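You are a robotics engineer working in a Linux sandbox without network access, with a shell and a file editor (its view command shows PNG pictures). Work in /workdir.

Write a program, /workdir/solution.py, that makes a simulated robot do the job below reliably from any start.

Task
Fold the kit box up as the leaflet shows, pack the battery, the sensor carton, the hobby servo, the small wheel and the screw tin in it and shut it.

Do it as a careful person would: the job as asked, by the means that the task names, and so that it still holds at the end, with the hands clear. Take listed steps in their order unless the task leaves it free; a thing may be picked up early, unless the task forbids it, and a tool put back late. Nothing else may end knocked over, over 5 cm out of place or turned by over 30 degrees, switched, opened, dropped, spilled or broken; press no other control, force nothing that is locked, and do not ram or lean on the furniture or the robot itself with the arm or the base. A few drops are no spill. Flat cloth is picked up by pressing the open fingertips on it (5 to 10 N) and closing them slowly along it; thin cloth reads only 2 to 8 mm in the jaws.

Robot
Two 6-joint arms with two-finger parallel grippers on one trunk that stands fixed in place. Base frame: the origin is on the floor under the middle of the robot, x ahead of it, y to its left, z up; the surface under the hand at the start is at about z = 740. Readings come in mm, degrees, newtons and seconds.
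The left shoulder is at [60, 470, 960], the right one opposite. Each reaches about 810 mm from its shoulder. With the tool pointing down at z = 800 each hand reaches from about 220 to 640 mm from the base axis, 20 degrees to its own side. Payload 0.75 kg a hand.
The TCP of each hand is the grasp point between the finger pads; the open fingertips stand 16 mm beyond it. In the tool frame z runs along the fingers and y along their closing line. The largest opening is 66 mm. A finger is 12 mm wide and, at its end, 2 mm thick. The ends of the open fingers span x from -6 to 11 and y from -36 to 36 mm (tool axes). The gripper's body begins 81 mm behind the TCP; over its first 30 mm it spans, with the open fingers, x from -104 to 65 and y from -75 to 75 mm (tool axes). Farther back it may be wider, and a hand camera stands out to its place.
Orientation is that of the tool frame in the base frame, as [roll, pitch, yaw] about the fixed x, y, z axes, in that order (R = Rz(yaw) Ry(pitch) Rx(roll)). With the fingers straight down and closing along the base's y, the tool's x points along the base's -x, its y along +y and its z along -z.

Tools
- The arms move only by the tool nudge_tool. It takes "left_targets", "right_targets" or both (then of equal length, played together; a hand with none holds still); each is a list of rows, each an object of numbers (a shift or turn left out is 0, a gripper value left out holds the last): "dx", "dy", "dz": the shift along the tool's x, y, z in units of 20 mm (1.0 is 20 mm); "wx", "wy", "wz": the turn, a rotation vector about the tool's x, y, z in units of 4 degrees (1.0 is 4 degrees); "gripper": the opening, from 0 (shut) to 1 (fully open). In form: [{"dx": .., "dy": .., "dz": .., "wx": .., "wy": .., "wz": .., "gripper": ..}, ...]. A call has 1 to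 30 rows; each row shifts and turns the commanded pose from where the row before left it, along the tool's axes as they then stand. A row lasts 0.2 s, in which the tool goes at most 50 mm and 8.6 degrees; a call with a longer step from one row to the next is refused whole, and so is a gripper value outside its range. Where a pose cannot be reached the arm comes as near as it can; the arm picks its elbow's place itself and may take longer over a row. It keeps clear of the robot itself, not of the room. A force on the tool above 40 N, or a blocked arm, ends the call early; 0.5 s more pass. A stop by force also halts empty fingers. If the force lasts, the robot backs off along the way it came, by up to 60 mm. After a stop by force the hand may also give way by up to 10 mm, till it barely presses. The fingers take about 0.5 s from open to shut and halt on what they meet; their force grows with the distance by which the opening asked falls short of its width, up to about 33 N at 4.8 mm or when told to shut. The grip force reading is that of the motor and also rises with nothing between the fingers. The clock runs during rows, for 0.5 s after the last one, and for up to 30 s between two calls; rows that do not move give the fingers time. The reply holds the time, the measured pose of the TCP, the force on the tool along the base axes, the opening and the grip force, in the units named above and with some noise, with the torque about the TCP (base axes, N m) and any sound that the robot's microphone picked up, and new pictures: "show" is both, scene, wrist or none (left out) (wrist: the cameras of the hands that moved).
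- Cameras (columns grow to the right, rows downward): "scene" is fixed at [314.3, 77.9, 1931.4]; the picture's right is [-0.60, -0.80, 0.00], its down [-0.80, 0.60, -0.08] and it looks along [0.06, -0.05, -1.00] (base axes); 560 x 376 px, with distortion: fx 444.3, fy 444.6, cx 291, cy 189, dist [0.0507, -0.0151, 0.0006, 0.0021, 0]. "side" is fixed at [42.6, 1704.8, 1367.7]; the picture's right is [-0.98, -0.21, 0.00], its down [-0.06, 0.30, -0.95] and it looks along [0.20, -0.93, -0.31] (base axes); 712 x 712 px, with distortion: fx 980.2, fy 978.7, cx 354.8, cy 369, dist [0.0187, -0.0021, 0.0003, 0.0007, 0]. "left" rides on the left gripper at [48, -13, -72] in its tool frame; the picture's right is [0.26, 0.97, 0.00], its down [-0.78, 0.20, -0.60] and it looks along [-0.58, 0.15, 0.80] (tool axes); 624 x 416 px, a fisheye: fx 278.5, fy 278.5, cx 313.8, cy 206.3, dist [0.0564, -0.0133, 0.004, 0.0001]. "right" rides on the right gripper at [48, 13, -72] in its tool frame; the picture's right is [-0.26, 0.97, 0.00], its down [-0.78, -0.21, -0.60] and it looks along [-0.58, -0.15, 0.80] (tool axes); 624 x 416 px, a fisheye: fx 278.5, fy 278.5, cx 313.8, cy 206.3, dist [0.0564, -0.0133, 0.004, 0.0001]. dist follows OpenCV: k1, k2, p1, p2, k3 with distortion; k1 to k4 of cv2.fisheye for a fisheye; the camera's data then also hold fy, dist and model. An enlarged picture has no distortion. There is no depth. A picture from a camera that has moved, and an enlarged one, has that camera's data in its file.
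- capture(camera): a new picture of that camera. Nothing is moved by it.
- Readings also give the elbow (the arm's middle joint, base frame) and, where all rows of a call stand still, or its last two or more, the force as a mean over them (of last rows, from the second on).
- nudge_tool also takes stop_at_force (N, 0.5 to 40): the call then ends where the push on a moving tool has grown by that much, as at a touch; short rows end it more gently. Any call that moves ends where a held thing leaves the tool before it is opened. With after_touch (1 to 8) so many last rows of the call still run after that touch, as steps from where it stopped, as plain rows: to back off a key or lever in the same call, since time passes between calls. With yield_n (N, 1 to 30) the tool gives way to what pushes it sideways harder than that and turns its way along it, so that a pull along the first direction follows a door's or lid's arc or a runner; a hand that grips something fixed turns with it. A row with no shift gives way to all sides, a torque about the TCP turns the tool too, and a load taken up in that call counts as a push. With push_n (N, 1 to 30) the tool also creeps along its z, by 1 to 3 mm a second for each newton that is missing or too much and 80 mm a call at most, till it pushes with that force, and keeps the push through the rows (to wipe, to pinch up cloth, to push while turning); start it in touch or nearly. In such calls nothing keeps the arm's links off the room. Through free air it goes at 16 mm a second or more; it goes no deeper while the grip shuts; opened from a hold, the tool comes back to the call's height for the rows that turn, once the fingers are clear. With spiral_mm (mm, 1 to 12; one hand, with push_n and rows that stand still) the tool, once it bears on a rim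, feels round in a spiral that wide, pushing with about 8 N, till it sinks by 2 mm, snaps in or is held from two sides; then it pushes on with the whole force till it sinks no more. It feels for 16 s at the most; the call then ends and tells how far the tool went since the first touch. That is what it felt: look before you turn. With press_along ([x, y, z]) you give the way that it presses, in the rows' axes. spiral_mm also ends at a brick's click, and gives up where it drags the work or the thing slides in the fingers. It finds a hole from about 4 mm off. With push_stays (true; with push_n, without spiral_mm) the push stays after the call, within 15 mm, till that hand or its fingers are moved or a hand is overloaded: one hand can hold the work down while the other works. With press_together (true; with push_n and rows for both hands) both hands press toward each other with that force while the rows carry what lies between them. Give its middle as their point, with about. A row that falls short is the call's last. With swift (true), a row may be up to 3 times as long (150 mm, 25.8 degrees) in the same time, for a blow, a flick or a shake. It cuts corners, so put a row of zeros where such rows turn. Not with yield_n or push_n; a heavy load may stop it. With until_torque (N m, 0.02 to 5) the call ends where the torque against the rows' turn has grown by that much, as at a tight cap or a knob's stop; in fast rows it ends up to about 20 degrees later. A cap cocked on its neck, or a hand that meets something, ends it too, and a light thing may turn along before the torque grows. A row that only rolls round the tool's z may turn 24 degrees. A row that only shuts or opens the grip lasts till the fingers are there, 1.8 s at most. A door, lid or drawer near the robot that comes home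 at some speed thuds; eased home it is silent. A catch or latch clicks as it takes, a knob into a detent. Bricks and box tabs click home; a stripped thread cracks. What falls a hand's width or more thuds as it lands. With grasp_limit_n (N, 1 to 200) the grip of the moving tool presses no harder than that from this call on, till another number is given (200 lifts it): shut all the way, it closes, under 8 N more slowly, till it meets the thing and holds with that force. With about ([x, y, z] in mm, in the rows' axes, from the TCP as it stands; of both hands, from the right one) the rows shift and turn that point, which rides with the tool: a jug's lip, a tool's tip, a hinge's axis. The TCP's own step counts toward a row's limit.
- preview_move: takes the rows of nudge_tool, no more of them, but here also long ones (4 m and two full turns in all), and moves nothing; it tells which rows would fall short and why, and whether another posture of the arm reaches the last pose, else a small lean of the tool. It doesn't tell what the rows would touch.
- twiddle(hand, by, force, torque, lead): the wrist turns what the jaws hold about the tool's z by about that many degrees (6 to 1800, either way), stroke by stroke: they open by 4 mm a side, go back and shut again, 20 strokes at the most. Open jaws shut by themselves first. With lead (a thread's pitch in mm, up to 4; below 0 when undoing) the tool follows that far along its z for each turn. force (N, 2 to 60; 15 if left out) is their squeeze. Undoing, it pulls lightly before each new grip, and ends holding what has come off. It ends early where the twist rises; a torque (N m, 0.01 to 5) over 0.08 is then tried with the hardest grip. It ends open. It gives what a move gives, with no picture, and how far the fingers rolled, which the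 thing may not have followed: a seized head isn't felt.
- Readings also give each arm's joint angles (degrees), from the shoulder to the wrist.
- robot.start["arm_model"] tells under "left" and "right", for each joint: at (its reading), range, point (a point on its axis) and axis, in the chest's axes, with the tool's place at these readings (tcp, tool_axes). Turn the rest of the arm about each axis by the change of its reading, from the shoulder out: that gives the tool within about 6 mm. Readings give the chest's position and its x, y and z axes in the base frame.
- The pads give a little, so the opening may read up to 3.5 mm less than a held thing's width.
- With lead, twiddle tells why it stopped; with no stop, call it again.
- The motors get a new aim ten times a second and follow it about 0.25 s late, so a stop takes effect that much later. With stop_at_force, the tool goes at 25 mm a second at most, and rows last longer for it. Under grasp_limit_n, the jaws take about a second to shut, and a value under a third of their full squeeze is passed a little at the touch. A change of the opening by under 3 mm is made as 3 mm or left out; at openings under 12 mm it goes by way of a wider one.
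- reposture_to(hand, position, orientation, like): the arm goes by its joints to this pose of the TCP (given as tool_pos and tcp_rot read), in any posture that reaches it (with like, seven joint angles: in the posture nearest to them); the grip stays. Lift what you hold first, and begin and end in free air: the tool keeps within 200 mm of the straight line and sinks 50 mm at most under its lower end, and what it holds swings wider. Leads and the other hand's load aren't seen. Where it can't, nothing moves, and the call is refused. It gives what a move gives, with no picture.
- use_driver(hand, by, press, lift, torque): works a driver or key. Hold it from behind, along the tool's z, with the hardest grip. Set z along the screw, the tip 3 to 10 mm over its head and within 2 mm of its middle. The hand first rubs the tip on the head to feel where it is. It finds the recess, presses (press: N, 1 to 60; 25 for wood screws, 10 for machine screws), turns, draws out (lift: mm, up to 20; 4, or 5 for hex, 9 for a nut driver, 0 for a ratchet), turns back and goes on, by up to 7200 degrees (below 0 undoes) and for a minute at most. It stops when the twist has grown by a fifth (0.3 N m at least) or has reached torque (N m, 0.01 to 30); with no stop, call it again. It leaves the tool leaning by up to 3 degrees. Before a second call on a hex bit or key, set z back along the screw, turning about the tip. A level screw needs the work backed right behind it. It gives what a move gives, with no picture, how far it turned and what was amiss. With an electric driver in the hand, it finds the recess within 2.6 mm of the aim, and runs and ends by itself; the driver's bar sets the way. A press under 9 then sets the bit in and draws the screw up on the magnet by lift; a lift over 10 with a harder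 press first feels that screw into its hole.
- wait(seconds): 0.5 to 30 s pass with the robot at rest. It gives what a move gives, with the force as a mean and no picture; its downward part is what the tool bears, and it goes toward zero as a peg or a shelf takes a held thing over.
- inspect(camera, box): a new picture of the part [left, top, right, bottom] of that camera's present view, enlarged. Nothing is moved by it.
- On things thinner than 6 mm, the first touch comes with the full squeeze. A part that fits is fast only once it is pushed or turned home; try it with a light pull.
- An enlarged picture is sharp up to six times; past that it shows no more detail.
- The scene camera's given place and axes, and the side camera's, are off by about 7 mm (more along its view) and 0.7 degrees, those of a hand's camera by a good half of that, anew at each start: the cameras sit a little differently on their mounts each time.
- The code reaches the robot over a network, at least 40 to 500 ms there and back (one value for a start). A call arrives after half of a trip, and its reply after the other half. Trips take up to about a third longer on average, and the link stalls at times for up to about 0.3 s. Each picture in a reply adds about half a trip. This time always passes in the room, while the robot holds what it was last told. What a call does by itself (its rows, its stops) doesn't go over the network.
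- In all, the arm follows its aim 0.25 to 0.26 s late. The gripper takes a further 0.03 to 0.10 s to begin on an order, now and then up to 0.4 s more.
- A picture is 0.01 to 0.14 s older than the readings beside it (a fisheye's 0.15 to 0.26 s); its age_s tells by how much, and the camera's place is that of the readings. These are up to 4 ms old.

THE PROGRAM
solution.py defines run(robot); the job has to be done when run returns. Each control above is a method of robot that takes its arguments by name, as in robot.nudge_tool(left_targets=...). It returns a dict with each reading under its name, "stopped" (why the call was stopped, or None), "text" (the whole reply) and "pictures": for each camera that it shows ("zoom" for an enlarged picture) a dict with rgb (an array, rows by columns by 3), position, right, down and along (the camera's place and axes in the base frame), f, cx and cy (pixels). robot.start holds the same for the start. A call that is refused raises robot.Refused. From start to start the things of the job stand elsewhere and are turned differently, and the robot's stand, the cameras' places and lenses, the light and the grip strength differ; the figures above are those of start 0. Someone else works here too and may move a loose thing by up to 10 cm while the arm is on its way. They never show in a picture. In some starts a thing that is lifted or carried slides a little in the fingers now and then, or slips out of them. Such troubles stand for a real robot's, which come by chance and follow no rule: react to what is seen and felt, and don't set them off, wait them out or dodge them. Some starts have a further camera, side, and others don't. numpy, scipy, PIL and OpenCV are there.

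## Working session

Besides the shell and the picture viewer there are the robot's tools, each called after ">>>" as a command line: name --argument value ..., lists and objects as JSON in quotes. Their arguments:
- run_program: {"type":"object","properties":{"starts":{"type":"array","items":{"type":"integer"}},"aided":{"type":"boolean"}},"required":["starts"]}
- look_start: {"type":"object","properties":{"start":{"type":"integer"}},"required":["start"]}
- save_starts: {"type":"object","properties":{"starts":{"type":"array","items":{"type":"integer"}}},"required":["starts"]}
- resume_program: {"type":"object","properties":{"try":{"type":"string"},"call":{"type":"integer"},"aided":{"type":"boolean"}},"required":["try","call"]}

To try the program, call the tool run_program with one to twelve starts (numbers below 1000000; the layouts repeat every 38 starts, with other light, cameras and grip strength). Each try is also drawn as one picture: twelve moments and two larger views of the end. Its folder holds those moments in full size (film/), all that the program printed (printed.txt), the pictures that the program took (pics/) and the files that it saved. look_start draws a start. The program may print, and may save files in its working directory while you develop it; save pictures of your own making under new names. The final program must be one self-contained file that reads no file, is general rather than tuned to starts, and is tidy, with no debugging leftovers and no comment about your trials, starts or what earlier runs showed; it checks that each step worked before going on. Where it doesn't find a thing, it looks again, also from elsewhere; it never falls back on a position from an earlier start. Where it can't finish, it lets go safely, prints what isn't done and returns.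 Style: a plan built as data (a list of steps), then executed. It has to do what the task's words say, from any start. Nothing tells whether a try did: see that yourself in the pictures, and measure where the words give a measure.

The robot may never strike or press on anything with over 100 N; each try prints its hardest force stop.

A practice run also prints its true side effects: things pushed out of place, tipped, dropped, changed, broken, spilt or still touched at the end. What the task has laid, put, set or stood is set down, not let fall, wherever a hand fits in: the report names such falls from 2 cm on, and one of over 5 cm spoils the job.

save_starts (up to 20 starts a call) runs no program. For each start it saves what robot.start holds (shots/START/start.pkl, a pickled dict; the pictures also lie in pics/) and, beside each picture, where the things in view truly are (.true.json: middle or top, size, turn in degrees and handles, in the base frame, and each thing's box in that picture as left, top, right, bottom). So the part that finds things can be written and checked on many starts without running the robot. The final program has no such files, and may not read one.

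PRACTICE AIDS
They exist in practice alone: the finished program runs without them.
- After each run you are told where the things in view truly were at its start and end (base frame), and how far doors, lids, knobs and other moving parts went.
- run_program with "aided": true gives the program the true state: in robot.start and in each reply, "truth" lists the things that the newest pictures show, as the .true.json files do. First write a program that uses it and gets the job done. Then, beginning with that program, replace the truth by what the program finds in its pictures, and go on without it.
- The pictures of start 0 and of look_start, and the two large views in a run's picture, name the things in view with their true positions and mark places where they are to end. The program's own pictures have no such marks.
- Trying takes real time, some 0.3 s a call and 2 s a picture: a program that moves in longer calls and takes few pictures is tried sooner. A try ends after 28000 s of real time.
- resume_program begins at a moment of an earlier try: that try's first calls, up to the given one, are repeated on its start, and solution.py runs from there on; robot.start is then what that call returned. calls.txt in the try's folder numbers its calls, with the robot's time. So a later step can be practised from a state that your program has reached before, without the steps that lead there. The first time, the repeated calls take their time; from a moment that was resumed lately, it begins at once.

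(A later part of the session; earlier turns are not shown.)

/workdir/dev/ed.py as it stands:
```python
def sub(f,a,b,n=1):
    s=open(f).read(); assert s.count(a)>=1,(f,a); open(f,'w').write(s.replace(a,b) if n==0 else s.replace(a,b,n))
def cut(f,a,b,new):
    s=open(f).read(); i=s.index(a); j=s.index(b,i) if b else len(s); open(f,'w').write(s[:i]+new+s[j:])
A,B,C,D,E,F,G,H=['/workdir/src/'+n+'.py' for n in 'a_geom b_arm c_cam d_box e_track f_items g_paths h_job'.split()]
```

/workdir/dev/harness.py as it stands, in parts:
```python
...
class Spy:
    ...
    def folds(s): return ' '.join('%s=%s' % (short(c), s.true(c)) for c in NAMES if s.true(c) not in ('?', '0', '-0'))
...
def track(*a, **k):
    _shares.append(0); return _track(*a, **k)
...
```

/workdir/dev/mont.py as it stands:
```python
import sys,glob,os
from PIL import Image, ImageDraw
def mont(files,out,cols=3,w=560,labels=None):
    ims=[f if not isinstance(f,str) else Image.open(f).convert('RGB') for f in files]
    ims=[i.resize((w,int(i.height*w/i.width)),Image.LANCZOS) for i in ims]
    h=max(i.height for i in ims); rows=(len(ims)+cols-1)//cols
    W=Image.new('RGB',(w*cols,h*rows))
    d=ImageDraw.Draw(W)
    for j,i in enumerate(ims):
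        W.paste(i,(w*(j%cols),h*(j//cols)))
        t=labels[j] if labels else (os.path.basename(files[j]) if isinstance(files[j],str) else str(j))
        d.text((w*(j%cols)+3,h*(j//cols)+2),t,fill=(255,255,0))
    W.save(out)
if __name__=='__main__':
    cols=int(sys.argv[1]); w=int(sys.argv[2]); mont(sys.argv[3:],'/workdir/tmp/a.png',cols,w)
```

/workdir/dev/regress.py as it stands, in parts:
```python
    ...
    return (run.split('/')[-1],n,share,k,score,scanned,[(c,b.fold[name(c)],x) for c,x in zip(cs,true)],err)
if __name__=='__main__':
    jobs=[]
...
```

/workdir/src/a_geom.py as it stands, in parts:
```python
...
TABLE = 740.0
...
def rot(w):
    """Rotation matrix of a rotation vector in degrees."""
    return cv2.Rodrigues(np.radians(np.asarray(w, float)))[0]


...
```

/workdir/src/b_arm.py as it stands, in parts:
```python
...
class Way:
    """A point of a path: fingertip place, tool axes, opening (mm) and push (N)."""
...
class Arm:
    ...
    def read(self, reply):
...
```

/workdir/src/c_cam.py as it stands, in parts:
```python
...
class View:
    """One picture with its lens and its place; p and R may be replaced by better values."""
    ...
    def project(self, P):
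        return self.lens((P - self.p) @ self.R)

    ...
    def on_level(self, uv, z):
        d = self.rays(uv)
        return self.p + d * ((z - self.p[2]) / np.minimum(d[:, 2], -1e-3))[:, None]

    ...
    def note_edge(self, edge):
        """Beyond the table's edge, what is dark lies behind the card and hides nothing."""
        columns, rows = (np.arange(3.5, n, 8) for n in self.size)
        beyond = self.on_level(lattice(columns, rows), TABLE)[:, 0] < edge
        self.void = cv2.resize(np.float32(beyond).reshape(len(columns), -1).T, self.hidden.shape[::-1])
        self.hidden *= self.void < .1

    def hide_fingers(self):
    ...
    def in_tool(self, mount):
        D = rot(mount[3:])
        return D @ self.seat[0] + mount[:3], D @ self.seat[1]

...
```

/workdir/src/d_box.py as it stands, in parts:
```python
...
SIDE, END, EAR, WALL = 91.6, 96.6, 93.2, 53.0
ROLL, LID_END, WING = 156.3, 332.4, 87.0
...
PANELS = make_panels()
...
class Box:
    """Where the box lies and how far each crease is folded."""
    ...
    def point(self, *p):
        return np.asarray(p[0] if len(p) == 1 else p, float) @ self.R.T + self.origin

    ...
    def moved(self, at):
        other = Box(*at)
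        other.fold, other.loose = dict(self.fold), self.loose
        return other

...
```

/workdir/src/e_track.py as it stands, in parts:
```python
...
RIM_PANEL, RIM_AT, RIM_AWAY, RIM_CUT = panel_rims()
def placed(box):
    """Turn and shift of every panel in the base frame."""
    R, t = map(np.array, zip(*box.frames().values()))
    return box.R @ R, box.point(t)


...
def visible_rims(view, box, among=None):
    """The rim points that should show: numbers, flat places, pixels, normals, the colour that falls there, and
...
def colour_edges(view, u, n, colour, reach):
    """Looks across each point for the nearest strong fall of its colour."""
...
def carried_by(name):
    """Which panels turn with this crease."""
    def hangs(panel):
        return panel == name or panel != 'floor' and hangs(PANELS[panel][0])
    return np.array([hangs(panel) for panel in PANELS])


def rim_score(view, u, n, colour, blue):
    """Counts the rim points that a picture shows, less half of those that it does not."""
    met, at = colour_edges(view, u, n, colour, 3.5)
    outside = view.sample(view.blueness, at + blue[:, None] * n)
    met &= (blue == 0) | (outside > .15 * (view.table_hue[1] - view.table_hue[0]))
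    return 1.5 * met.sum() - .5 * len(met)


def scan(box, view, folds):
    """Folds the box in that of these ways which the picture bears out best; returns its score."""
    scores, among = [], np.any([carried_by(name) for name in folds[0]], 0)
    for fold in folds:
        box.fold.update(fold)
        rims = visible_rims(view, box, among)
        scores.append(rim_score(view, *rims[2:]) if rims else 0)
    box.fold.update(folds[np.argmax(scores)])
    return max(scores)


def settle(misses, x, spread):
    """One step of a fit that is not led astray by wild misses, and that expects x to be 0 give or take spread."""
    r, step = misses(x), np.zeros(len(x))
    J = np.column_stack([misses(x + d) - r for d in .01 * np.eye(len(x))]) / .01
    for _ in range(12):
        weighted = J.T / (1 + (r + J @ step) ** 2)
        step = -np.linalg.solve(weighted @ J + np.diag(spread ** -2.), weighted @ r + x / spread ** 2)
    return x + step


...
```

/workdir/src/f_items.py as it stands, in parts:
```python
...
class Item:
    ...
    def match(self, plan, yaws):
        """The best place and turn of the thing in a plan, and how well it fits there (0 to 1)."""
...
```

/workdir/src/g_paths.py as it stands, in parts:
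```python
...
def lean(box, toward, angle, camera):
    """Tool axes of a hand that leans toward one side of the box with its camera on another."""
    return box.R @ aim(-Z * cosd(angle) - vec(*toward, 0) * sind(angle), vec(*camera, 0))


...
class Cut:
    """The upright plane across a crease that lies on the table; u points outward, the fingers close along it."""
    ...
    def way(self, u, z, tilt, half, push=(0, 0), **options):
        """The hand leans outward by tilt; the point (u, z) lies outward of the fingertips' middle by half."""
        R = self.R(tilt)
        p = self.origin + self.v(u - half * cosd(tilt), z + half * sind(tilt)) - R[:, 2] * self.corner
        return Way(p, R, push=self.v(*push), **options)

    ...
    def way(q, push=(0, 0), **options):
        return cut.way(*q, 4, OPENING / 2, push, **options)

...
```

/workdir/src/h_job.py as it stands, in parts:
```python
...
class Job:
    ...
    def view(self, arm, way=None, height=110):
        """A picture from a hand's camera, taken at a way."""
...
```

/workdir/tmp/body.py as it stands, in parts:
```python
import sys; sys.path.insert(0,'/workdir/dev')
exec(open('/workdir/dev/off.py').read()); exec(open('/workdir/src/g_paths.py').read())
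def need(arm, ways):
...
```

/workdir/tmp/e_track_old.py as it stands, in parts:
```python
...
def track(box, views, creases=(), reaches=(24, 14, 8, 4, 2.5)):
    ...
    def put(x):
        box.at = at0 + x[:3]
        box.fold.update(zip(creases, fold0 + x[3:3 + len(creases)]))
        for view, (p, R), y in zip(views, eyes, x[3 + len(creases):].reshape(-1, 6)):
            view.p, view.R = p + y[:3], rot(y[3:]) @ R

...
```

```bash
cd /workdir && cat > dev/vlib.py <<'EOF'
# offline helpers: saved views with the truth
import sys, pickle, glob, json, os, time, re, numpy as np, cv2
sys.path.insert(0,'/workdir/dev')
for f in sorted(glob.glob(os.environ.get('SRC','/workdir/src')+'/[a-f]_*.py')): exec(open(f).read())
np.set_printoptions(precision=1, suppress=True, linewidth=200)
from PIL import Image
from mont import mont
NAMES = {'front': 'front wall', 'top': 'wall top', 'inner': 'inner wall', 'back': 'back wall', 'lid': 'lid', 'flap': 'lid flap'}
for _s, _w in ((1, 'right'), (-1, 'left')):
    NAMES.update({('side', _s): _w + ' side', ('front ear', _s): _w + ' front ear', ('back ear', _s): _w + ' back ear', ('wing', _s): _w + ' lid wing'})
def name(c):
    if c[0] in 'RL': return ({'s':'side','fe':'front ear','be':'back ear','w':'wing'}[c[1:]], 1 if c[0]=='R' else -1)
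    return c
class A: mount=np.zeros(6)
EDGE={3:275,8:275,16:275,19:275,22:275,26:275,29:285,35:275,27:340}
def load(run,n):
    b, views, _, T, fresh = pickle.load(open(f'/workdir/runs/{run}/v{n:03d}.pkl','rb'))
    box=Box(0,0,0); box.__dict__.update(b[1]); d,rgb=views[0]; d=d[1]; rgb=cv2.imdecode(rgb,1)
    pic=dict(position=d['p'],right=d['R'][:,0],down=d['R'][:,1],along=d['R'][:,2],f=d['f'][0],fy=d['f'][1],cx=d['c'][0],cy=d['c'][1],model=d['model'],dist=d['k'],rgb=rgb)
    v=View(pic); v.rgb=rgb.astype(np.float32); v.red=v.rgb[...,0].copy(); v.arm=A; v.seat=d['seat']; v.width=d['width']
    v.note_edge(EDGE.get(int(run.split('start')[1])%38,220)); v.hide_fingers()
    true={c:T['kit box '+n]['now'] for c,n in NAMES.items() if 'kit box '+n in fresh}
    return box,v,T,true
def looks(run):
    for l in open(f'/workdir/runs/{run}/out.txt'):
        m=re.match(r'([\d,]+)  look . \[(.*?)\].*share \S+ (s-?\d+)?(.*?)\|',l)
        if m: yield [int(n) for n in m[1].split(',')],np.array(m[2].split(),float),bool(m[3]),[name(c) for c in re.findall(r'(\w+)=-?\d+\(',m[4])]
def runs(*pats): return sorted(os.path.basename(d) for p in pats for d in glob.glob('/workdir/runs/'+p) if os.path.exists(d+'/out.txt'))
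def overlay(view,box,k=1.5):
    im=cv2.resize((255*(view.rgb/255)**.7).astype('u1'),None,fx=k,fy=k); rims=visible_rims(view,box)
    if rims:
        good,e=colour_edges(view,*rims[2:5],2.5)
        for p,q,g in zip(rims[2],e,good): cv2.circle(im,tuple(int(c) for c in np.round((p*k+(k-1)/2)*4)),7,(0,255,0) if g and np.linalg.norm(p-q)<2 else (255,0,0),-1,cv2.LINE_AA,2)
    return Image.fromarray(im)
EOF
cat > tmp/t1.py <<'EOF'
exec(open('/workdir/dev/vlib.py').read())
def shape(view,box):
    R,t=(a[RIM_PANEL] for a in placed(box)); uv=view.project(np.einsum('nij,nj->ni',R,RIM_AT)+t)
    m=np.zeros(view.hidden.shape,np.uint8)
    for i in range(len(PANELS)):
        cv2.fillPoly(m,[np.int32(uv[RIM_PANEL==i][:148 if i==0 else None]*16)],1,shift=4)
    return m
bins=np.arange(-.3,1.01,.1)
for run in runs('073*','070*'):
    I=[];O=[]
    for ns,at,sc,cs in looks(run):
        try: box,v,T,true=load(run,ns[0])
        except Exception as e: continue
        box.at=at; box.fold.update(true); m=shape(v,box)
        b=v.blueness/(v.table_hue[1]-v.table_hue[0]); ok=(v.hidden<.5)&(v.void<.5)
        I.append(np.histogram(b[(cv2.erode(m,np.ones((11,11)))>0)&ok].clip(-.29,.99),bins)[0]); O.append(np.histogram(b[(cv2.dilate(m,np.ones((41,41)))>cv2.dilate(m,np.ones((11,11))))&ok].clip(-.29,.99),bins)[0])
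    if I: print(run,len(I),'%.2f'%(v.table_hue[1]-v.table_hue[0]),(100*np.sum(I,0)/np.sum(I)).round().astype(int),(100*np.sum(O,0)/np.sum(O)).round().astype(int))
print(bins, (RIM_PANEL==0).sum())
EOF
OMP_NUM_THREADS=1 python3 tmp/t1.py
```

```text
073_start1 59 0.49 [ 0 32 68  0  0  0  0  0  0  0  0  0  0] [ 2  5  6  1  1  1 11 54 20  0  0  0  0]
073_start15 63 0.49 [ 0  2 96  1  0  0  0  0  0  0  0  0  0] [ 1  1  6  1  1  1  9 64 16  0  0  0  0]
073_start16 55 0.33 [24 45 29  2  0  0  0  0  0  0  0  0  0] [ 2  1  1  0  0  1 15 46 31  3  0  0  0]
073_start25 26 0.60 [ 0  0  3 96  0  0  0  0  0  0  0  0  0] [ 0  0  0  3  1  1  3 72 20  0  0  0  0]
073_start27 61 0.44 [11 65 22  1  1  0  0  0  0  0  0  0  0] [ 2  1  1  1  0  0 12 48 32  2  0  0  0]
073_start3 56 0.52 [ 0  1 89  8  1  0  0  0  0  0  0  0  0] [ 1  0  1  1  1  1  7 62 25  0  0  0  0]
[-0.3 -0.2 -0.1  0.   0.1  0.2  0.3  0.4  0.5  0.6  0.7  0.8  0.9  1. ] 176
```

```bash
cd /workdir && python3 - <<'EOF'
exec(open('/workdir/dev/ed.py').read())
sub(E, "box.fold.update(zip(creases, fold0 + x[3:]))", "box.fold.update(zip(creases, fold0 + x[3:3 + len(creases)]))")
EOF
export OMP_NUM_THREADS=1; FIRST=0 python3 dev/regress.py '073_*' 2>&1 | tail -30; FIRST=1 python3 dev/regress.py '073_*' 2>&1 | tail -30
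```

```text
320 looks 68 s; mean share 0.787 share<.65: 31 angle err median 0.9, >4: 7, >7: 3 of 166
073_start15 [64] 0.86/1 s22 Rs=95(94) Rfe=-47(-40) Rbe=-39(-40) [-2.7  1.   0.3] 0.2s
073_start16 [54] 0.84/1 s32 Ls=94(93) Lfe=-49(-39) Lbe=-35(-39) [-2.7 -3.4 -0. ] 0.2s
073_start25 [61] 0.93/1 s14 Rs=95(92) Rfe=-40(-33) Rbe=-34(-33) [ 4.6  2.2 -0.5] 0.2s
073_start25 [91] 0.87/9 s16 front=38(39) inner=17(28) [ 4.8  2.1 -1. ] 3.0s
073_start25 [108] 0.65/1 s62 front=59(52) inner=76(74) [5.9 8.2 0.1] 0.4s
073_start25 [115] 0.65/1 s59 front=59(52) inner=78(74) [5.9 8.4 0.1] 0.3s
073_start25 [126] 0.29/9 s62 front=68(52) inner=70(74) [ 4.1 18.  -0.5] 3.1s
073_start27 [43] 0.80/9 s27 Ls=95(95) Lfe=-46(-41) Lbe=-34(-41) [ 1.7 -0.5 -0.9] 1.9s
073_start27 [59] 0.84/1 s28 Rs=93(94) Rfe=-50(-39) Rbe=-33(-39) [ 0.2 -1.  -1.4] 0.2s
073_start27 [85] 0.73/1 s18 front=44(45) inner=7(15) [ 0.2  0.1 -1. ] 0.4s
073_start27 [86] 0.74/1 s18 front=44(45) inner=7(15) [-0.2 -0.6 -0.9] 0.3s
073_start27 [120] 0.54/9 s22 Rw=111(92) [-3.6 -2.2  0.5] 1.8s
073_start27 [125] 0.60/9 s24 Rw=112(99) [-1.1 -3.4  0.3] 1.8s
073_start27 [152] 0.74/1 s36 flap=22(16) [-3.6 -4.  -0.6] 0.2s
073_start27 [244] 0.54/9 s-4 back=76(nan) lid=8(nan) [ 1.2 -3.7 -0.8] 4.6s
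073_start27 [256] 0.19/9 s-0 back=90(nan) lid=69(64) [-65.3 -83.7 -33.4] 4.5s
073_start27 [261] 0.37/9 s-9 back=90(nan) lid=0(nan) [ 26.1 -20.2  -1.3] 4.5s
073_start3 [51] 0.89/1 s18 Rs=94(94) Rfe=-47(-38) Rbe=-35(-38) [-1.5 -1.5 -0.3] 0.2s
073_start3 [222] 0.54/9 s125 back=87(88) lid=88(nan) [-1.5 -1.8  0.3] 4.5s
320 looks 66 s; mean share 0.787 share<.65: 34 angle err median 1.0, >4: 7, >7: 3 of 166
073_start1 [102] 0.80/1 s14 front=43(45) inner=11(18) [-2.7 -1.2 -1.2] 0.3s
073_start15 [64] 0.86/1 s24 Rs=94(94) Rfe=-47(-40) Rbe=-39(-40) [-2.7  1.   0.2] 0.2s
073_start16 [35] 0.86/1 s-1 Rs=19(16) [-0.7 -5.7 -0.2] 0.2s
073_start16 [54] 0.84/1 s22 Ls=94(93) Lfe=-48(-39) Lbe=-35(-39) [-2.6 -3.4 -0. ] 0.2s
073_start25 [61] 0.93/1 s7 Rs=95(92) Rfe=-40(-33) Rbe=-34(-33) [ 4.6  2.2 -0.5] 0.2s
073_start25 [90] 0.66/1 s17 front=31(39) inner=28(28) [ 6.2  2.6 -0.7] 0.4s
073_start25 [91] 0.88/9 s12 front=38(39) inner=19(28) [ 4.9  2.  -1. ] 3.0s
073_start25 [108] 0.66/1 s70 front=51(52) inner=64(74) [6.5 1.6 0. ] 0.3s
073_start25 [115] 0.69/1 s70 front=50(52) inner=65(74) [ 6.7  1.2 -0. ] 0.3s
073_start25 [126] 0.67/1 s72 front=51(52) inner=60(74) [ 5.6  3.  -0.7] 0.3s
073_start27 [59] 0.84/1 s22 Rs=95(94) Rfe=-47(-39) Rbe=-35(-39) [ 0.3 -1.  -1.4] 0.2s
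073_start27 [85] 0.73/1 s18 front=45(45) inner=7(15) [ 0.2  0.1 -1. ] 0.4s
073_start27 [120] 0.54/9 s21 Rw=111(92) [-3.6 -2.2  0.5] 1.8s
073_start27 [125] 0.61/9 s23 Rw=112(99) [-1.1 -3.3  0.3] 1.7s
073_start27 [152] 0.74/1 s26 flap=22(16) [-3.2 -4.1 -0.6] 0.2s
073_start27 [244] 0.54/9 s-4 back=77(nan) lid=7(nan) [ 1.2 -3.6 -0.8] 3.8s
073_start27 [256] 0.23/9 s1 back=86(nan) lid=69(64) [-68.4 -55.2 -39.6] 4.0s
073_start27 [261] 0.37/9 s-9 back=90(nan) lid=0(nan) [ 26.  -20.2  -1.4] 4.3s
073_start3 [76] 0.82/1 s20 front=43(45) inner=10(17) [ 0.6 -1.1  0.1] 0.3s
073_start3 [222] 0.54/9 s123 back=87(88) lid=88(nan) [-1.5 -1.6  0.3] 4.5s
```

```bash
cd /workdir && export OMP_NUM_THREADS=1; python3 dev/regress.py 073_start27:120 073_start27:235 073_start16:35 073_start3:222 073_start27:244 073_start27:85
```

```text
073_start27 [120] 0.54/9 s21 Rw=111(92) [-3.6 -2.2  0.5] 1.5s
073_start27 [235] 0.63/9 s14 back=53(nan) lid=18(nan) [-0.7 -3.3 -0.4] 4.3s
073_start16 [35] 0.86/1 s-1 Rs=19(16) [-0.7 -5.7 -0.2] 0.2s
073_start3 [222] 0.54/9 s123 back=87(88) lid=88(nan) [-1.5 -1.6  0.3] 4.4s
073_start27 [244] 0.54/9 s-4 back=77(nan) lid=7(nan) [ 1.2 -3.6 -0.8] 4.5s
073_start27 [85] 0.73/1 s18 front=45(45) inner=7(15) [ 0.2  0.1 -1. ] 0.3s
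```

View /workdir/tmp/a.png

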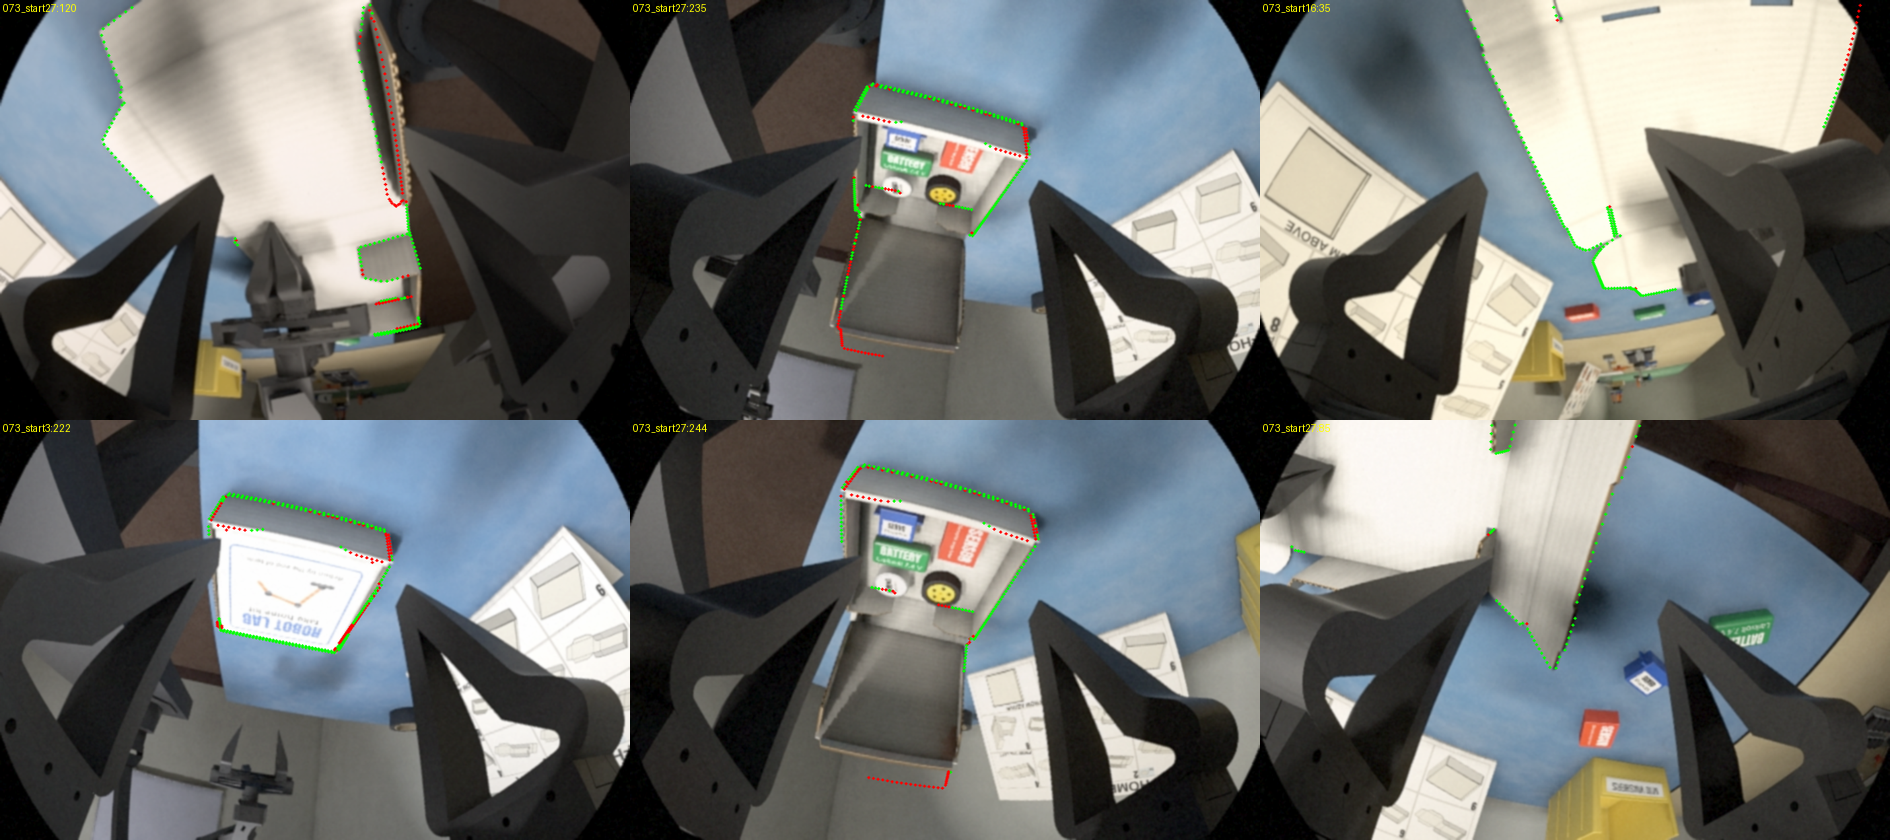

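```bash
cd /workdir && cat > dev/sens.py <<'EOF'
exec(open('/workdir/dev/vlib.py').read()); exec(open('/workdir/src/g_paths.py').read())
import copy, itertools
base={'l':load('073_start3',68)[1],'r':load('073_start3',204)[1]}
for v in base.values():
    v.hidden[:]=0; v.hide_fingers(); v.void[:]=0
    yy,xx=np.mgrid[:416,:624]; v.hidden[np.hypot(xx-313,yy-206)>315]=1
def synth(arm,way):
    v=copy.copy(base[arm]); cp,cR=v.in_tool(np.zeros(6)); v.p,v.R=way.p+way.R@cp,way.R@cR; return v
def info(box,view,creases):
    rims=visible_rims(view,box)
    n_=3+len(creases)
    if not rims: return np.zeros((n_,n_)),0
    k,flat,u,n=rims[:4]; at0=box.at.copy(); f0=dict(box.fold); p0,R0=view.p,view.R
    far=view.on_level(u,TABLE); ok=(np.abs(far[:,1])<600)&(far[:,0]<640)|(rims[4][:,2]==0)
    def e(x):
        b=box.moved(at0+x[:3]); b.fold.update({c:f0[c]+a for c,a in zip(creases,x[3:n_])}); view.p,view.R=p0+x[n_:n_+3],rot(x[n_+3:])@R0
        R,t=(a[RIM_PANEL[k]] for a in placed(b)); return ((view.project(np.einsum('nij,nj->ni',R,flat)+t)-u)*n).sum(1)[ok]
    r=e(np.zeros(n_+6)); J=np.column_stack([e(d)-r for d in .01*np.eye(n_+6)])/.01/3; e(np.zeros(n_+6))
    H=J.T@J+np.diag(np.r_[np.zeros(n_),[1/1.**2]*3,[1/.3**2]*3])
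    return H[:n_,:n_]-H[:n_,n_:]@np.linalg.solve(H[n_:,n_:],H[n_:,:n_]), (carried_by(creases[0])[RIM_PANEL[k]]&ok).sum()
def study(title,arm,states,creases,ways,top=6,given=()):
    boxes=[Box(398,50,180).folded(s) for s in states]
    I={name:[info(b,synth(arm,w(b)),creases) for b in boxes] for name,w in ways.items()}
    prior=np.diag(np.r_[1/100,1/100,1/4,[1/900]*len(creases)]); out=[]
    for combo in [(a,) for a in ways]+list(itertools.combinations(ways,2)):
        s=np.array([np.sqrt(np.diag(np.linalg.inv(prior+sum(I[a][i][0] for a in combo)))) for i in range(len(boxes))])
        out.append((np.sqrt((s[:,3:]**2).mean()),combo,s[:,3:].T,s[:,:2].max(),[[int(I[a][i][1]) for i in range(len(boxes))] for a in combo]))
    out.sort(key=lambda o:o[0]); print('==',title)
    for o in [o for o in out if len(o[1])==1][:3]+[o for o in out if len(o[1])==2][:top]+[o for o in out if set(o[1]) in map(set,given)]: print('  %.1f'%o[0],o[1],*o[2],'xy %.1f'%o[3],*o[4])
def vant(y,z=130,tilt=20,x=0,camera=None): return lambda b: Way(b.point(x,y,z),lean(b,(0,np.sign(y)),tilt,camera or (0,np.sign(y))))
def cutw(crease,pitch,u,z=105,back=20,tilt=0):
    def f(b):
        c=Cut(b,*crease,pitch); w=c.way(u,z,tilt,0); w.p=w.p+c.camera*back; return w
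    return f
S={('side',1):92,('side',-1):92,('front ear',1):88,('front ear',-1):88,('back ear',1):-40,('back ear',-1):-40}
F={**S,'front':90,'top':85,'inner':95,('back ear',1):88,('back ear',-1):88}
W={**F,('wing',1):98,('wing',-1):98}
if __name__=='__main__':
  for s in (-1,1):
    cr=((s*SIDE,-50),(s,0),(0,-1)); ways={'u%d'%u:cutw(cr,14,u) for u in (-110,-80,-55,-20,8,35,60)}; ways.update({'v-150':vant(-150),'v-190':vant(-190,110)})
    study('side %d'%s,'l',[{('side',s):a} for a in (2,15,28,60,80,94)],[('side',s)],ways,4,[('u8',),('u-55',),('u8','u-55')])
    cr=((s*WING,282),(s,0),(0,1)); ways={'u%d'%u:cutw(cr,8,u) for u in (-110,-80,-55,-20,8,35,60)}; ways.update({'v340':vant(340,130,10),'v380':vant(380,110)})
    study('wing %d'%s,'r',[{**F,('wing',s):a} for a in (2,15,28,60,90,102)],[('wing',s)],ways,4,[('u8',),('u-55',),('u8','u-55')])
  cr=((0,LID_END),(0,1),(1,0)); ways={'u%d'%u:cutw(cr,0,u) for u in (-110,-80,-55,-20,8,35,60,100)}; ways.update({'v340':vant(340,130,10),'v420':vant(420,110)})
  study('flap','r',[{**W,'flap':a} for a in (2,15,28,50,66)],['flap'],ways,4,[('u8',),('u-55',),('u8','u-55')])
  cr=((0,-END),(0,-1),(1,0)); ways={'u%d b%d'%(u,k):cutw(cr,0,u,130,k) for u in (-30,10,60,110,150) for k in (0,70)}; ways.update({'v-150':vant(-150),'v-220':vant(-220,130),'v-260':vant(-260,110)})
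  study('inner','l',[{**S,'inner':a} for a in (2,14,26)],['inner','front'],ways,4,[('u60 b0',)])
  study('front','l',[{**S,'front':45,'top':4,'inner':15},{**S,'front':39,'top':6,'inner':28},{**S,'front':52,'top':30,'inner':74}],['front','inner'],ways,6,[('u60 b0',)])
EOF
OMP_NUM_THREADS=1 python3 dev/sens.py
```

```text
== side -1
  1.7 ('u-80',) [1.3 1.6 2.3 2.3 1.1 0.8] xy 2.1 [59, 69, 67, 50, 76, 78]
  1.7 ('v-190',) [1.4 1.8 2.3 2.  1.2 0.9] xy 1.9 [60, 47, 55, 49, 81, 85]
  1.7 ('v-150',) [1.3 1.9 2.7 1.9 1.1 0.8] xy 1.9 [64, 51, 63, 50, 84, 87]
  1.1 ('u-80', 'u60') [1.2 1.3 1.4 1.1 1.1 0.5] xy 1.6 [59, 69, 67, 50, 76, 78] [69, 57, 54, 51, 0, 86]
  1.1 ('u-110', 'u60') [1.1 1.3 1.4 1.1 1.3 0.5] xy 1.3 [66, 57, 63, 44, 74, 77] [69, 57, 54, 51, 0, 86]
  1.2 ('u-55', 'u60') [1.1 1.4 1.5 1.1 0.9 0.5] xy 1.9 [69, 68, 68, 51, 79, 83] [69, 57, 54, 51, 0, 86]
  1.2 ('u60', 'v-150') [1.2 1.5 1.5 1.  1.1 0.5] xy 1.4 [69, 57, 54, 51, 0, 86] [64, 51, 63, 50, 84, 87]
  1.3 ('u-55', 'u8') [1.1 1.5 1.9 1.3 0.7 0.7] xy 2.1 [69, 68, 68, 51, 79, 83] [74, 74, 63, 52, 53, 0]
  1.8 ('u-55',) [1.2 1.8 2.9 2.1 1.  0.8] xy 2.4 [69, 68, 68, 51, 79, 83]
  12.4 ('u8',) [ 2.2  3.1  2.7  1.9  1.  30. ] xy 4.4 [74, 74, 63, 52, 53, 0]
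== wing -1
  2.3 ('v380',) [2.3 2.6 2.8 3.  1.4 1.1] xy 2.6 [21, 20, 18, 22, 28, 32]
  2.4 ('u60',) [4.4 2.9 2.  1.1 1.  1.1] xy 2.2 [38, 38, 38, 37, 49, 45]
  2.5 ('u-55',) [2.1 3.1 4.2 1.7 0.9 0.8] xy 2.2 [28, 27, 27, 30, 38, 30]
  1.3 ('u-110', 'u60') [1.7 1.8 1.6 0.9 0.8 0.8] xy 1.5 [22, 21, 20, 18, 19, 21] [38, 38, 38, 37, 49, 45]
  1.4 ('u-80', 'u60') [1.8 1.9 1.6 0.9 0.7 0.7] xy 1.6 [25, 24, 23, 24, 28, 31] [38, 38, 38, 37, 49, 45]
  1.4 ('u-55', 'u60') [1.9 2.  1.6 0.9 0.7 0.6] xy 1.6 [28, 27, 27, 30, 38, 30] [38, 38, 38, 37, 49, 45]
  1.4 ('u60', 'v380') [2.  1.9 1.5 0.9 0.8 0.8] xy 1.7 [38, 38, 38, 37, 49, 45] [21, 20, 18, 22, 28, 32]
  1.6 ('u-55', 'u8') [1.8 2.5 2.2 0.9 0.8 0.5] xy 1.6 [28, 27, 27, 30, 38, 30] [38, 38, 38, 38, 0, 71]
  2.5 ('u-55',) [2.1 3.1 4.2 1.7 0.9 0.8] xy 2.2 [28, 27, 27, 30, 38, 30]
  12.5 ('u8',) [ 3.4  4.1  2.7  1.1 30.   0.7] xy 2.2 [38, 38, 38, 38, 0, 71]
== side 1
  1.4 ('u60',) [2.5 1.6 1.2 0.8 0.5 0.6] xy 2.7 [67, 58, 55, 35, 116, 116]
  2.3 ('v-190',) [1.9 2.7 3.7 2.  1.4 1.1] xy 1.9 [33, 25, 29, 16, 53, 62]
  2.6 ('v-150',) [1.8 2.6 4.7 2.3 1.2 0.9] xy 1.9 [38, 41, 41, 24, 56, 64]
  1.0 ('u60', 'v-150') [1.4 1.3 1.  0.7 0.5 0.5] xy 1.2 [67, 58, 55, 35, 116, 116] [38, 41, 41, 24, 56, 64]
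  1.0 ('u60', 'v-190') [1.5 1.3 1.  0.7 0.5 0.5] xy 1.2 [67, 58, 55, 35, 116, 116] [33, 25, 29, 16, 53, 62]
  1.0 ('u-110', 'u60') [1.5 1.3 1.  0.7 0.5 0.5] xy 1.4 [21, 21, 19, 16, 16, 15] [67, 58, 55, 35, 116, 116]
  1.0 ('u-80', 'u60') [1.5 1.3 1.  0.7 0.5 0.5] xy 1.2 [23, 23, 23, 17, 30, 39] [67, 58, 55, 35, 116, 116]
  1.4 ('u-55', 'u8') [1.7 2.1 1.7 1.1 1.  0.5] xy 1.3 [36, 33, 35, 24, 53, 30] [71, 69, 54, 51, 0, 80]
  2.6 ('u-55',) [2.2 3.5 4.4 1.7 1.1 1. ] xy 1.7 [36, 33, 35, 24, 53, 30]
  12.4 ('u8',) [ 2.8  2.7  1.9  1.5 30.   0.6] xy 2.1 [71, 69, 54, 51, 0, 80]
== wing 1
  1.6 ('u60',) [2.8 1.7 1.2 0.8 0.8 1. ] xy 2.2 [38, 38, 38, 35, 71, 65]
  1.9 ('u35',) [3.6 2.1 1.4 0.8 0.7 0.8] xy 2.2 [38, 38, 38, 37, 71, 71]
  2.3 ('u8',) [3.9 3.  1.9 1.  1.  0.7] xy 2.2 [38, 38, 38, 37, 11, 71]
  1.1 ('u-110', 'u60') [1.7 1.4 1.1 0.8 0.7 0.8] xy 1.5 [23, 22, 21, 19, 17, 17] [38, 38, 38, 35, 71, 65]
  1.2 ('u-80', 'u60') [1.8 1.5 1.1 0.7 0.6 0.7] xy 1.5 [22, 21, 20, 18, 16, 16] [38, 38, 38, 35, 71, 65]
  1.2 ('u35', 'u60') [2.2 1.3 0.9 0.6 0.5 0.6] xy 1.6 [38, 38, 38, 37, 71, 71] [38, 38, 38, 35, 71, 65]
  1.2 ('u60', 'v380') [1.8 1.5 1.1 0.8 0.7 1. ] xy 1.6 [38, 38, 38, 35, 71, 65] [15, 13, 11, 7, 6, 6]
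  1.7 ('u-55', 'u8') [2.4 2.6 1.7 0.8 0.7 0.7] xy 1.6 [22, 21, 20, 20, 27, 0] [38, 38, 38, 37, 11, 71]
  2.3 ('u8',) [3.9 3.  1.9 1.  1.  0.7] xy 2.2 [38, 38, 38, 37, 11, 71]
  12.7 ('u-55',) [ 3.   5.4  5.7  1.6  1.  30. ] xy 2.2 [22, 21, 20, 20, 27, 0]
== flap
  2.2 ('v340',) [3.7 2.4 1.7 1.3 1.2] xy 2.4 [34, 37, 43, 43, 31]
  2.9 ('u-20',) [2.9 3.9 3.6 2.  1.5] xy 2.3 [45, 45, 45, 45, 45]
  2.9 ('u-55',) [2.5 3.3 4.1 2.5 1.8] xy 2.1 [33, 34, 33, 35, 37]
  1.2 ('v340', 'v420') [1.6 1.2 1.  1.1 0.7] xy 1.8 [34, 37, 43, 43, 31] [45, 45, 43, 0, 66]
  1.3 ('u-20', 'v420') [1.4 1.3 1.2 1.8 0.8] xy 1.8 [45, 45, 45, 45, 45] [45, 45, 43, 0, 66]
  1.3 ('u8', 'v420') [1.5 1.3 1.2 1.7 0.8] xy 1.8 [45, 44, 44, 44, 44] [45, 45, 43, 0, 66]
  1.3 ('u35', 'v420') [1.6 1.3 1.2 1.6 0.8] xy 2.0 [42, 41, 41, 39, 39] [45, 45, 43, 0, 66]
  2.0 ('u-55', 'u8') [2.1 2.5 2.4 1.5 1.2] xy 1.6 [33, 34, 33, 35, 37] [45, 44, 44, 44, 44]
  2.9 ('u-55',) [2.5 3.3 4.1 2.5 1.8] xy 2.1 [33, 34, 33, 35, 37]
  3.0 ('u8',) [3.7 3.9 3.2 2.  1.6] xy 2.5 [45, 44, 44, 44, 44]
== inner
  2.5 ('v-220',) [4.  3.1 2.5] [1.7 1.5 1.3] xy 2.0 [51, 51, 51]
  2.9 ('v-260',) [4.6 3.5 2.9] [2.  1.7 1.5] xy 2.1 [49, 49, 48]
  3.3 ('v-150',) [5.4 4.1 3. ] [1.8 1.7 1.5] xy 1.7 [11, 13, 14]
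  1.9 ('v-150', 'v-220') [3.  2.3 1.9] [1.2 1.1 1. ] xy 1.3 [11, 13, 14] [51, 51, 51]
  1.9 ('v-220', 'v-260') [3.  2.3 1.9] [1.3 1.1 1. ] xy 1.5 [51, 51, 51] [49, 49, 48]
  2.0 ('u-30 b70', 'v-220') [3.1 2.5 2. ] [1.3 1.2 1. ] xy 1.0 [30, 29, 29] [51, 51, 51]
  2.0 ('v-150', 'v-260') [3.1 2.5 2. ] [1.3 1.2 1. ] xy 1.3 [11, 13, 14] [49, 49, 48]
  4.4 ('u60 b0',) [7.2 6.1 3.4] [3.  2.2 1.9] xy 1.9 [41, 41, 40]
== front
  1.9 ('u10 b70',) [1.4 1.5 1.3] [2.5 2.2 1.9] xy 1.9 [67, 67, 120]
  1.9 ('u60 b70',) [1.2 1.2 1.2] [2.3 2.1 2.8] xy 1.8 [72, 72, 88]
  2.0 ('u-30 b70',) [1.6 1.5 0.9] [3.2 2.4 1.4] xy 1.6 [51, 53, 131]
  1.0 ('u-30 b70', 'v-220') [0.7 0.7 0.8] [1.3 1.2 1.2] xy 1.2 [51, 53, 131] [38, 73, 37]
  1.1 ('u-30 b0', 'v-220') [0.7 0.7 0.9] [1.3 1.2 1.3] xy 1.5 [44, 44, 108] [38, 73, 37]
  1.1 ('u10 b70', 'v-220') [0.7 0.7 1. ] [1.2 1.1 1.5] xy 1.2 [67, 67, 120] [38, 73, 37]
  1.2 ('u10 b70', 'v-150') [0.9 0.5 1. ] [1.9 0.8 1.5] xy 1.4 [67, 67, 120] [16, 71, 50]
  1.2 ('u60 b70', 'v-220') [0.7 0.7 1. ] [1.2 1.1 2.1] xy 1.2 [72, 72, 88] [38, 73, 37]
  1.2 ('u10 b0', 'v-220') [0.7 0.7 1.3] [1.3 1.2 1.8] xy 1.5 [45, 50, 99] [38, 73, 37]
  3.8 ('u60 b0',) [1.7 1.9 4. ] [2.9 3.  6.7] xy 3.8 [48, 47, 55]
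```

```bash
cd /workdir && python3 - <<'EOF'
exec(open('/workdir/dev/ed.py').read())
cut(E, 'def scan(', 'def settle(', '''def scan(box, views, folds):
    """Folds the box in that of these ways which the pictures bear out best; returns its rim score."""
    among, boxes = np.any([carried_by(name) for name in folds[0]], 0), [box.folded(fold) for fold in folds]
    covers = np.array([cover(views, other) for other in boxes])
    likely = covers.argsort()[::-1][:40]
    scores = np.array([sum(rim_score(view, visible_rims(view, boxes[i], among)) for view in views) for i in likely])
    best = np.argmax(scores + covers[likely] / 100)
    box.fold.update(folds[likely[best]])
    return scores[best]


''')
sub(E, '''    u, n, colour, blue = rims[2:]
''', '''    if not rims:
        return 0
    u, n, colour, blue = rims[2:]
''')
sub(E, "loose + FIRST * list(folds[0] if folds else ())", "loose + list(folds[0] if folds else ())")
sub(E, "FIRST = int(__import__('os').environ.get('FIRST', 1))\n", "")
EOF
cat > tmp/t2.py <<'EOF'
exec(open('/workdir/dev/vlib.py').read())
import collections
S=collections.defaultdict(lambda:np.zeros(2))
for run in runs('073*'):
    for ns,at,sc,cs in looks(run):
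        box,v,T,true=load(run,ns[0]); box.at=at; box.fold.update(true)
        if run.endswith('27') and ns[0]>230 or run.endswith('25') and ns[0]>100: continue
        stage=0 if box.fold['inner']<60 else 1 if box.fold['back']<60 else 2
        if stage==2: box.fold.update(lid=true.get('lid',92),flap=86)
        track(box,[v],(),(),(6,4,2.5)); r=visible_rims(v,box)
        if not r: continue
        good,e=colour_edges(v,*r[2:5],2.5); good&=np.linalg.norm(e-r[2],axis=1)<2
        for k,g,c in zip(r[0],good,r[4]):
            nm=list(PANELS)[RIM_PANEL[k]]; nm=nm if isinstance(nm,str) else nm[0]
            a=RIM_AWAY[k]; kind=('x' if abs(a[0])>.7 else 'y+' if a[1]>0 else 'y-')+('c' if RIM_CUT[k] else 'f')
            S[stage,nm,kind,{(1,0,0):'lit',(0,1,0):'void',(1,0,-1):'table',(-1,0,0):'dark'}[tuple(c)]]+=(g,1)
for st in range(3):
    tot=sum(v for k,v in S.items() if k[0]==st); print('stage',st,tot,tot[0]/tot[1])
    for k,v in sorted(S.items(),key=lambda kv:kv[1][0]-kv[1][1]):
        if k[0]==st and v[1]-v[0]>.006*tot[1]: print('  ',k[1:],int(v[1]),'%.2f'%(v[0]/v[1]))
EOF
OMP_NUM_THREADS=1 python3 tmp/t2.py
```

```text
stage 0 [19566. 21810.] 0.897111416781293
   ('side', 'y-f', 'table') 459 0.18
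   ('flap', 'xc', 'lit') 795 0.59
   ('front ear', 'xc', 'table') 1077 0.80
   ('side', 'xc', 'table') 1485 0.89
   ('front ear', 'xc', 'dark') 943 0.85
   ('front', 'xc', 'lit') 1180 0.89
stage 1 [36145. 43621.] 0.8286146580775314
   ('front ear', 'xc', 'dark') 2082 0.48
   ('floor', 'y+c', 'lit') 907 0.01
   ('front ear', 'xc', 'table') 753 0.21
   ('inner', 'y+f', 'table') 2410 0.84
   ('side', 'y+f', 'table') 1054 0.65
   ('side', 'xc', 'table') 5249 0.93
   ('floor', 'y-f', 'lit') 822 0.57
   ('back ear', 'xc', 'dark') 3853 0.91
   ('front ear', 'y+f', 'table') 470 0.33
   ('inner', 'y-c', 'dark') 1764 0.82
stage 2 [672. 856.] 0.7850467289719626
   ('floor', 'y-f', 'lit') 108 0.54
   ('front ear', 'y+f', 'table') 54 0.26
   ('front ear', 'xc', 'dark') 54 0.30
   ('front', 'xc', 'table') 54 0.69
   ('side', 'xc', 'table') 132 0.94
   ('floor', 'xc', 'lit') 6 0.00
   ('lid', 'y+c', 'lit') 6 0.00
   ('flap', 'xc', 'dark') 6 0.00
   ('wing', 'xf', 'table') 6 0.00
```

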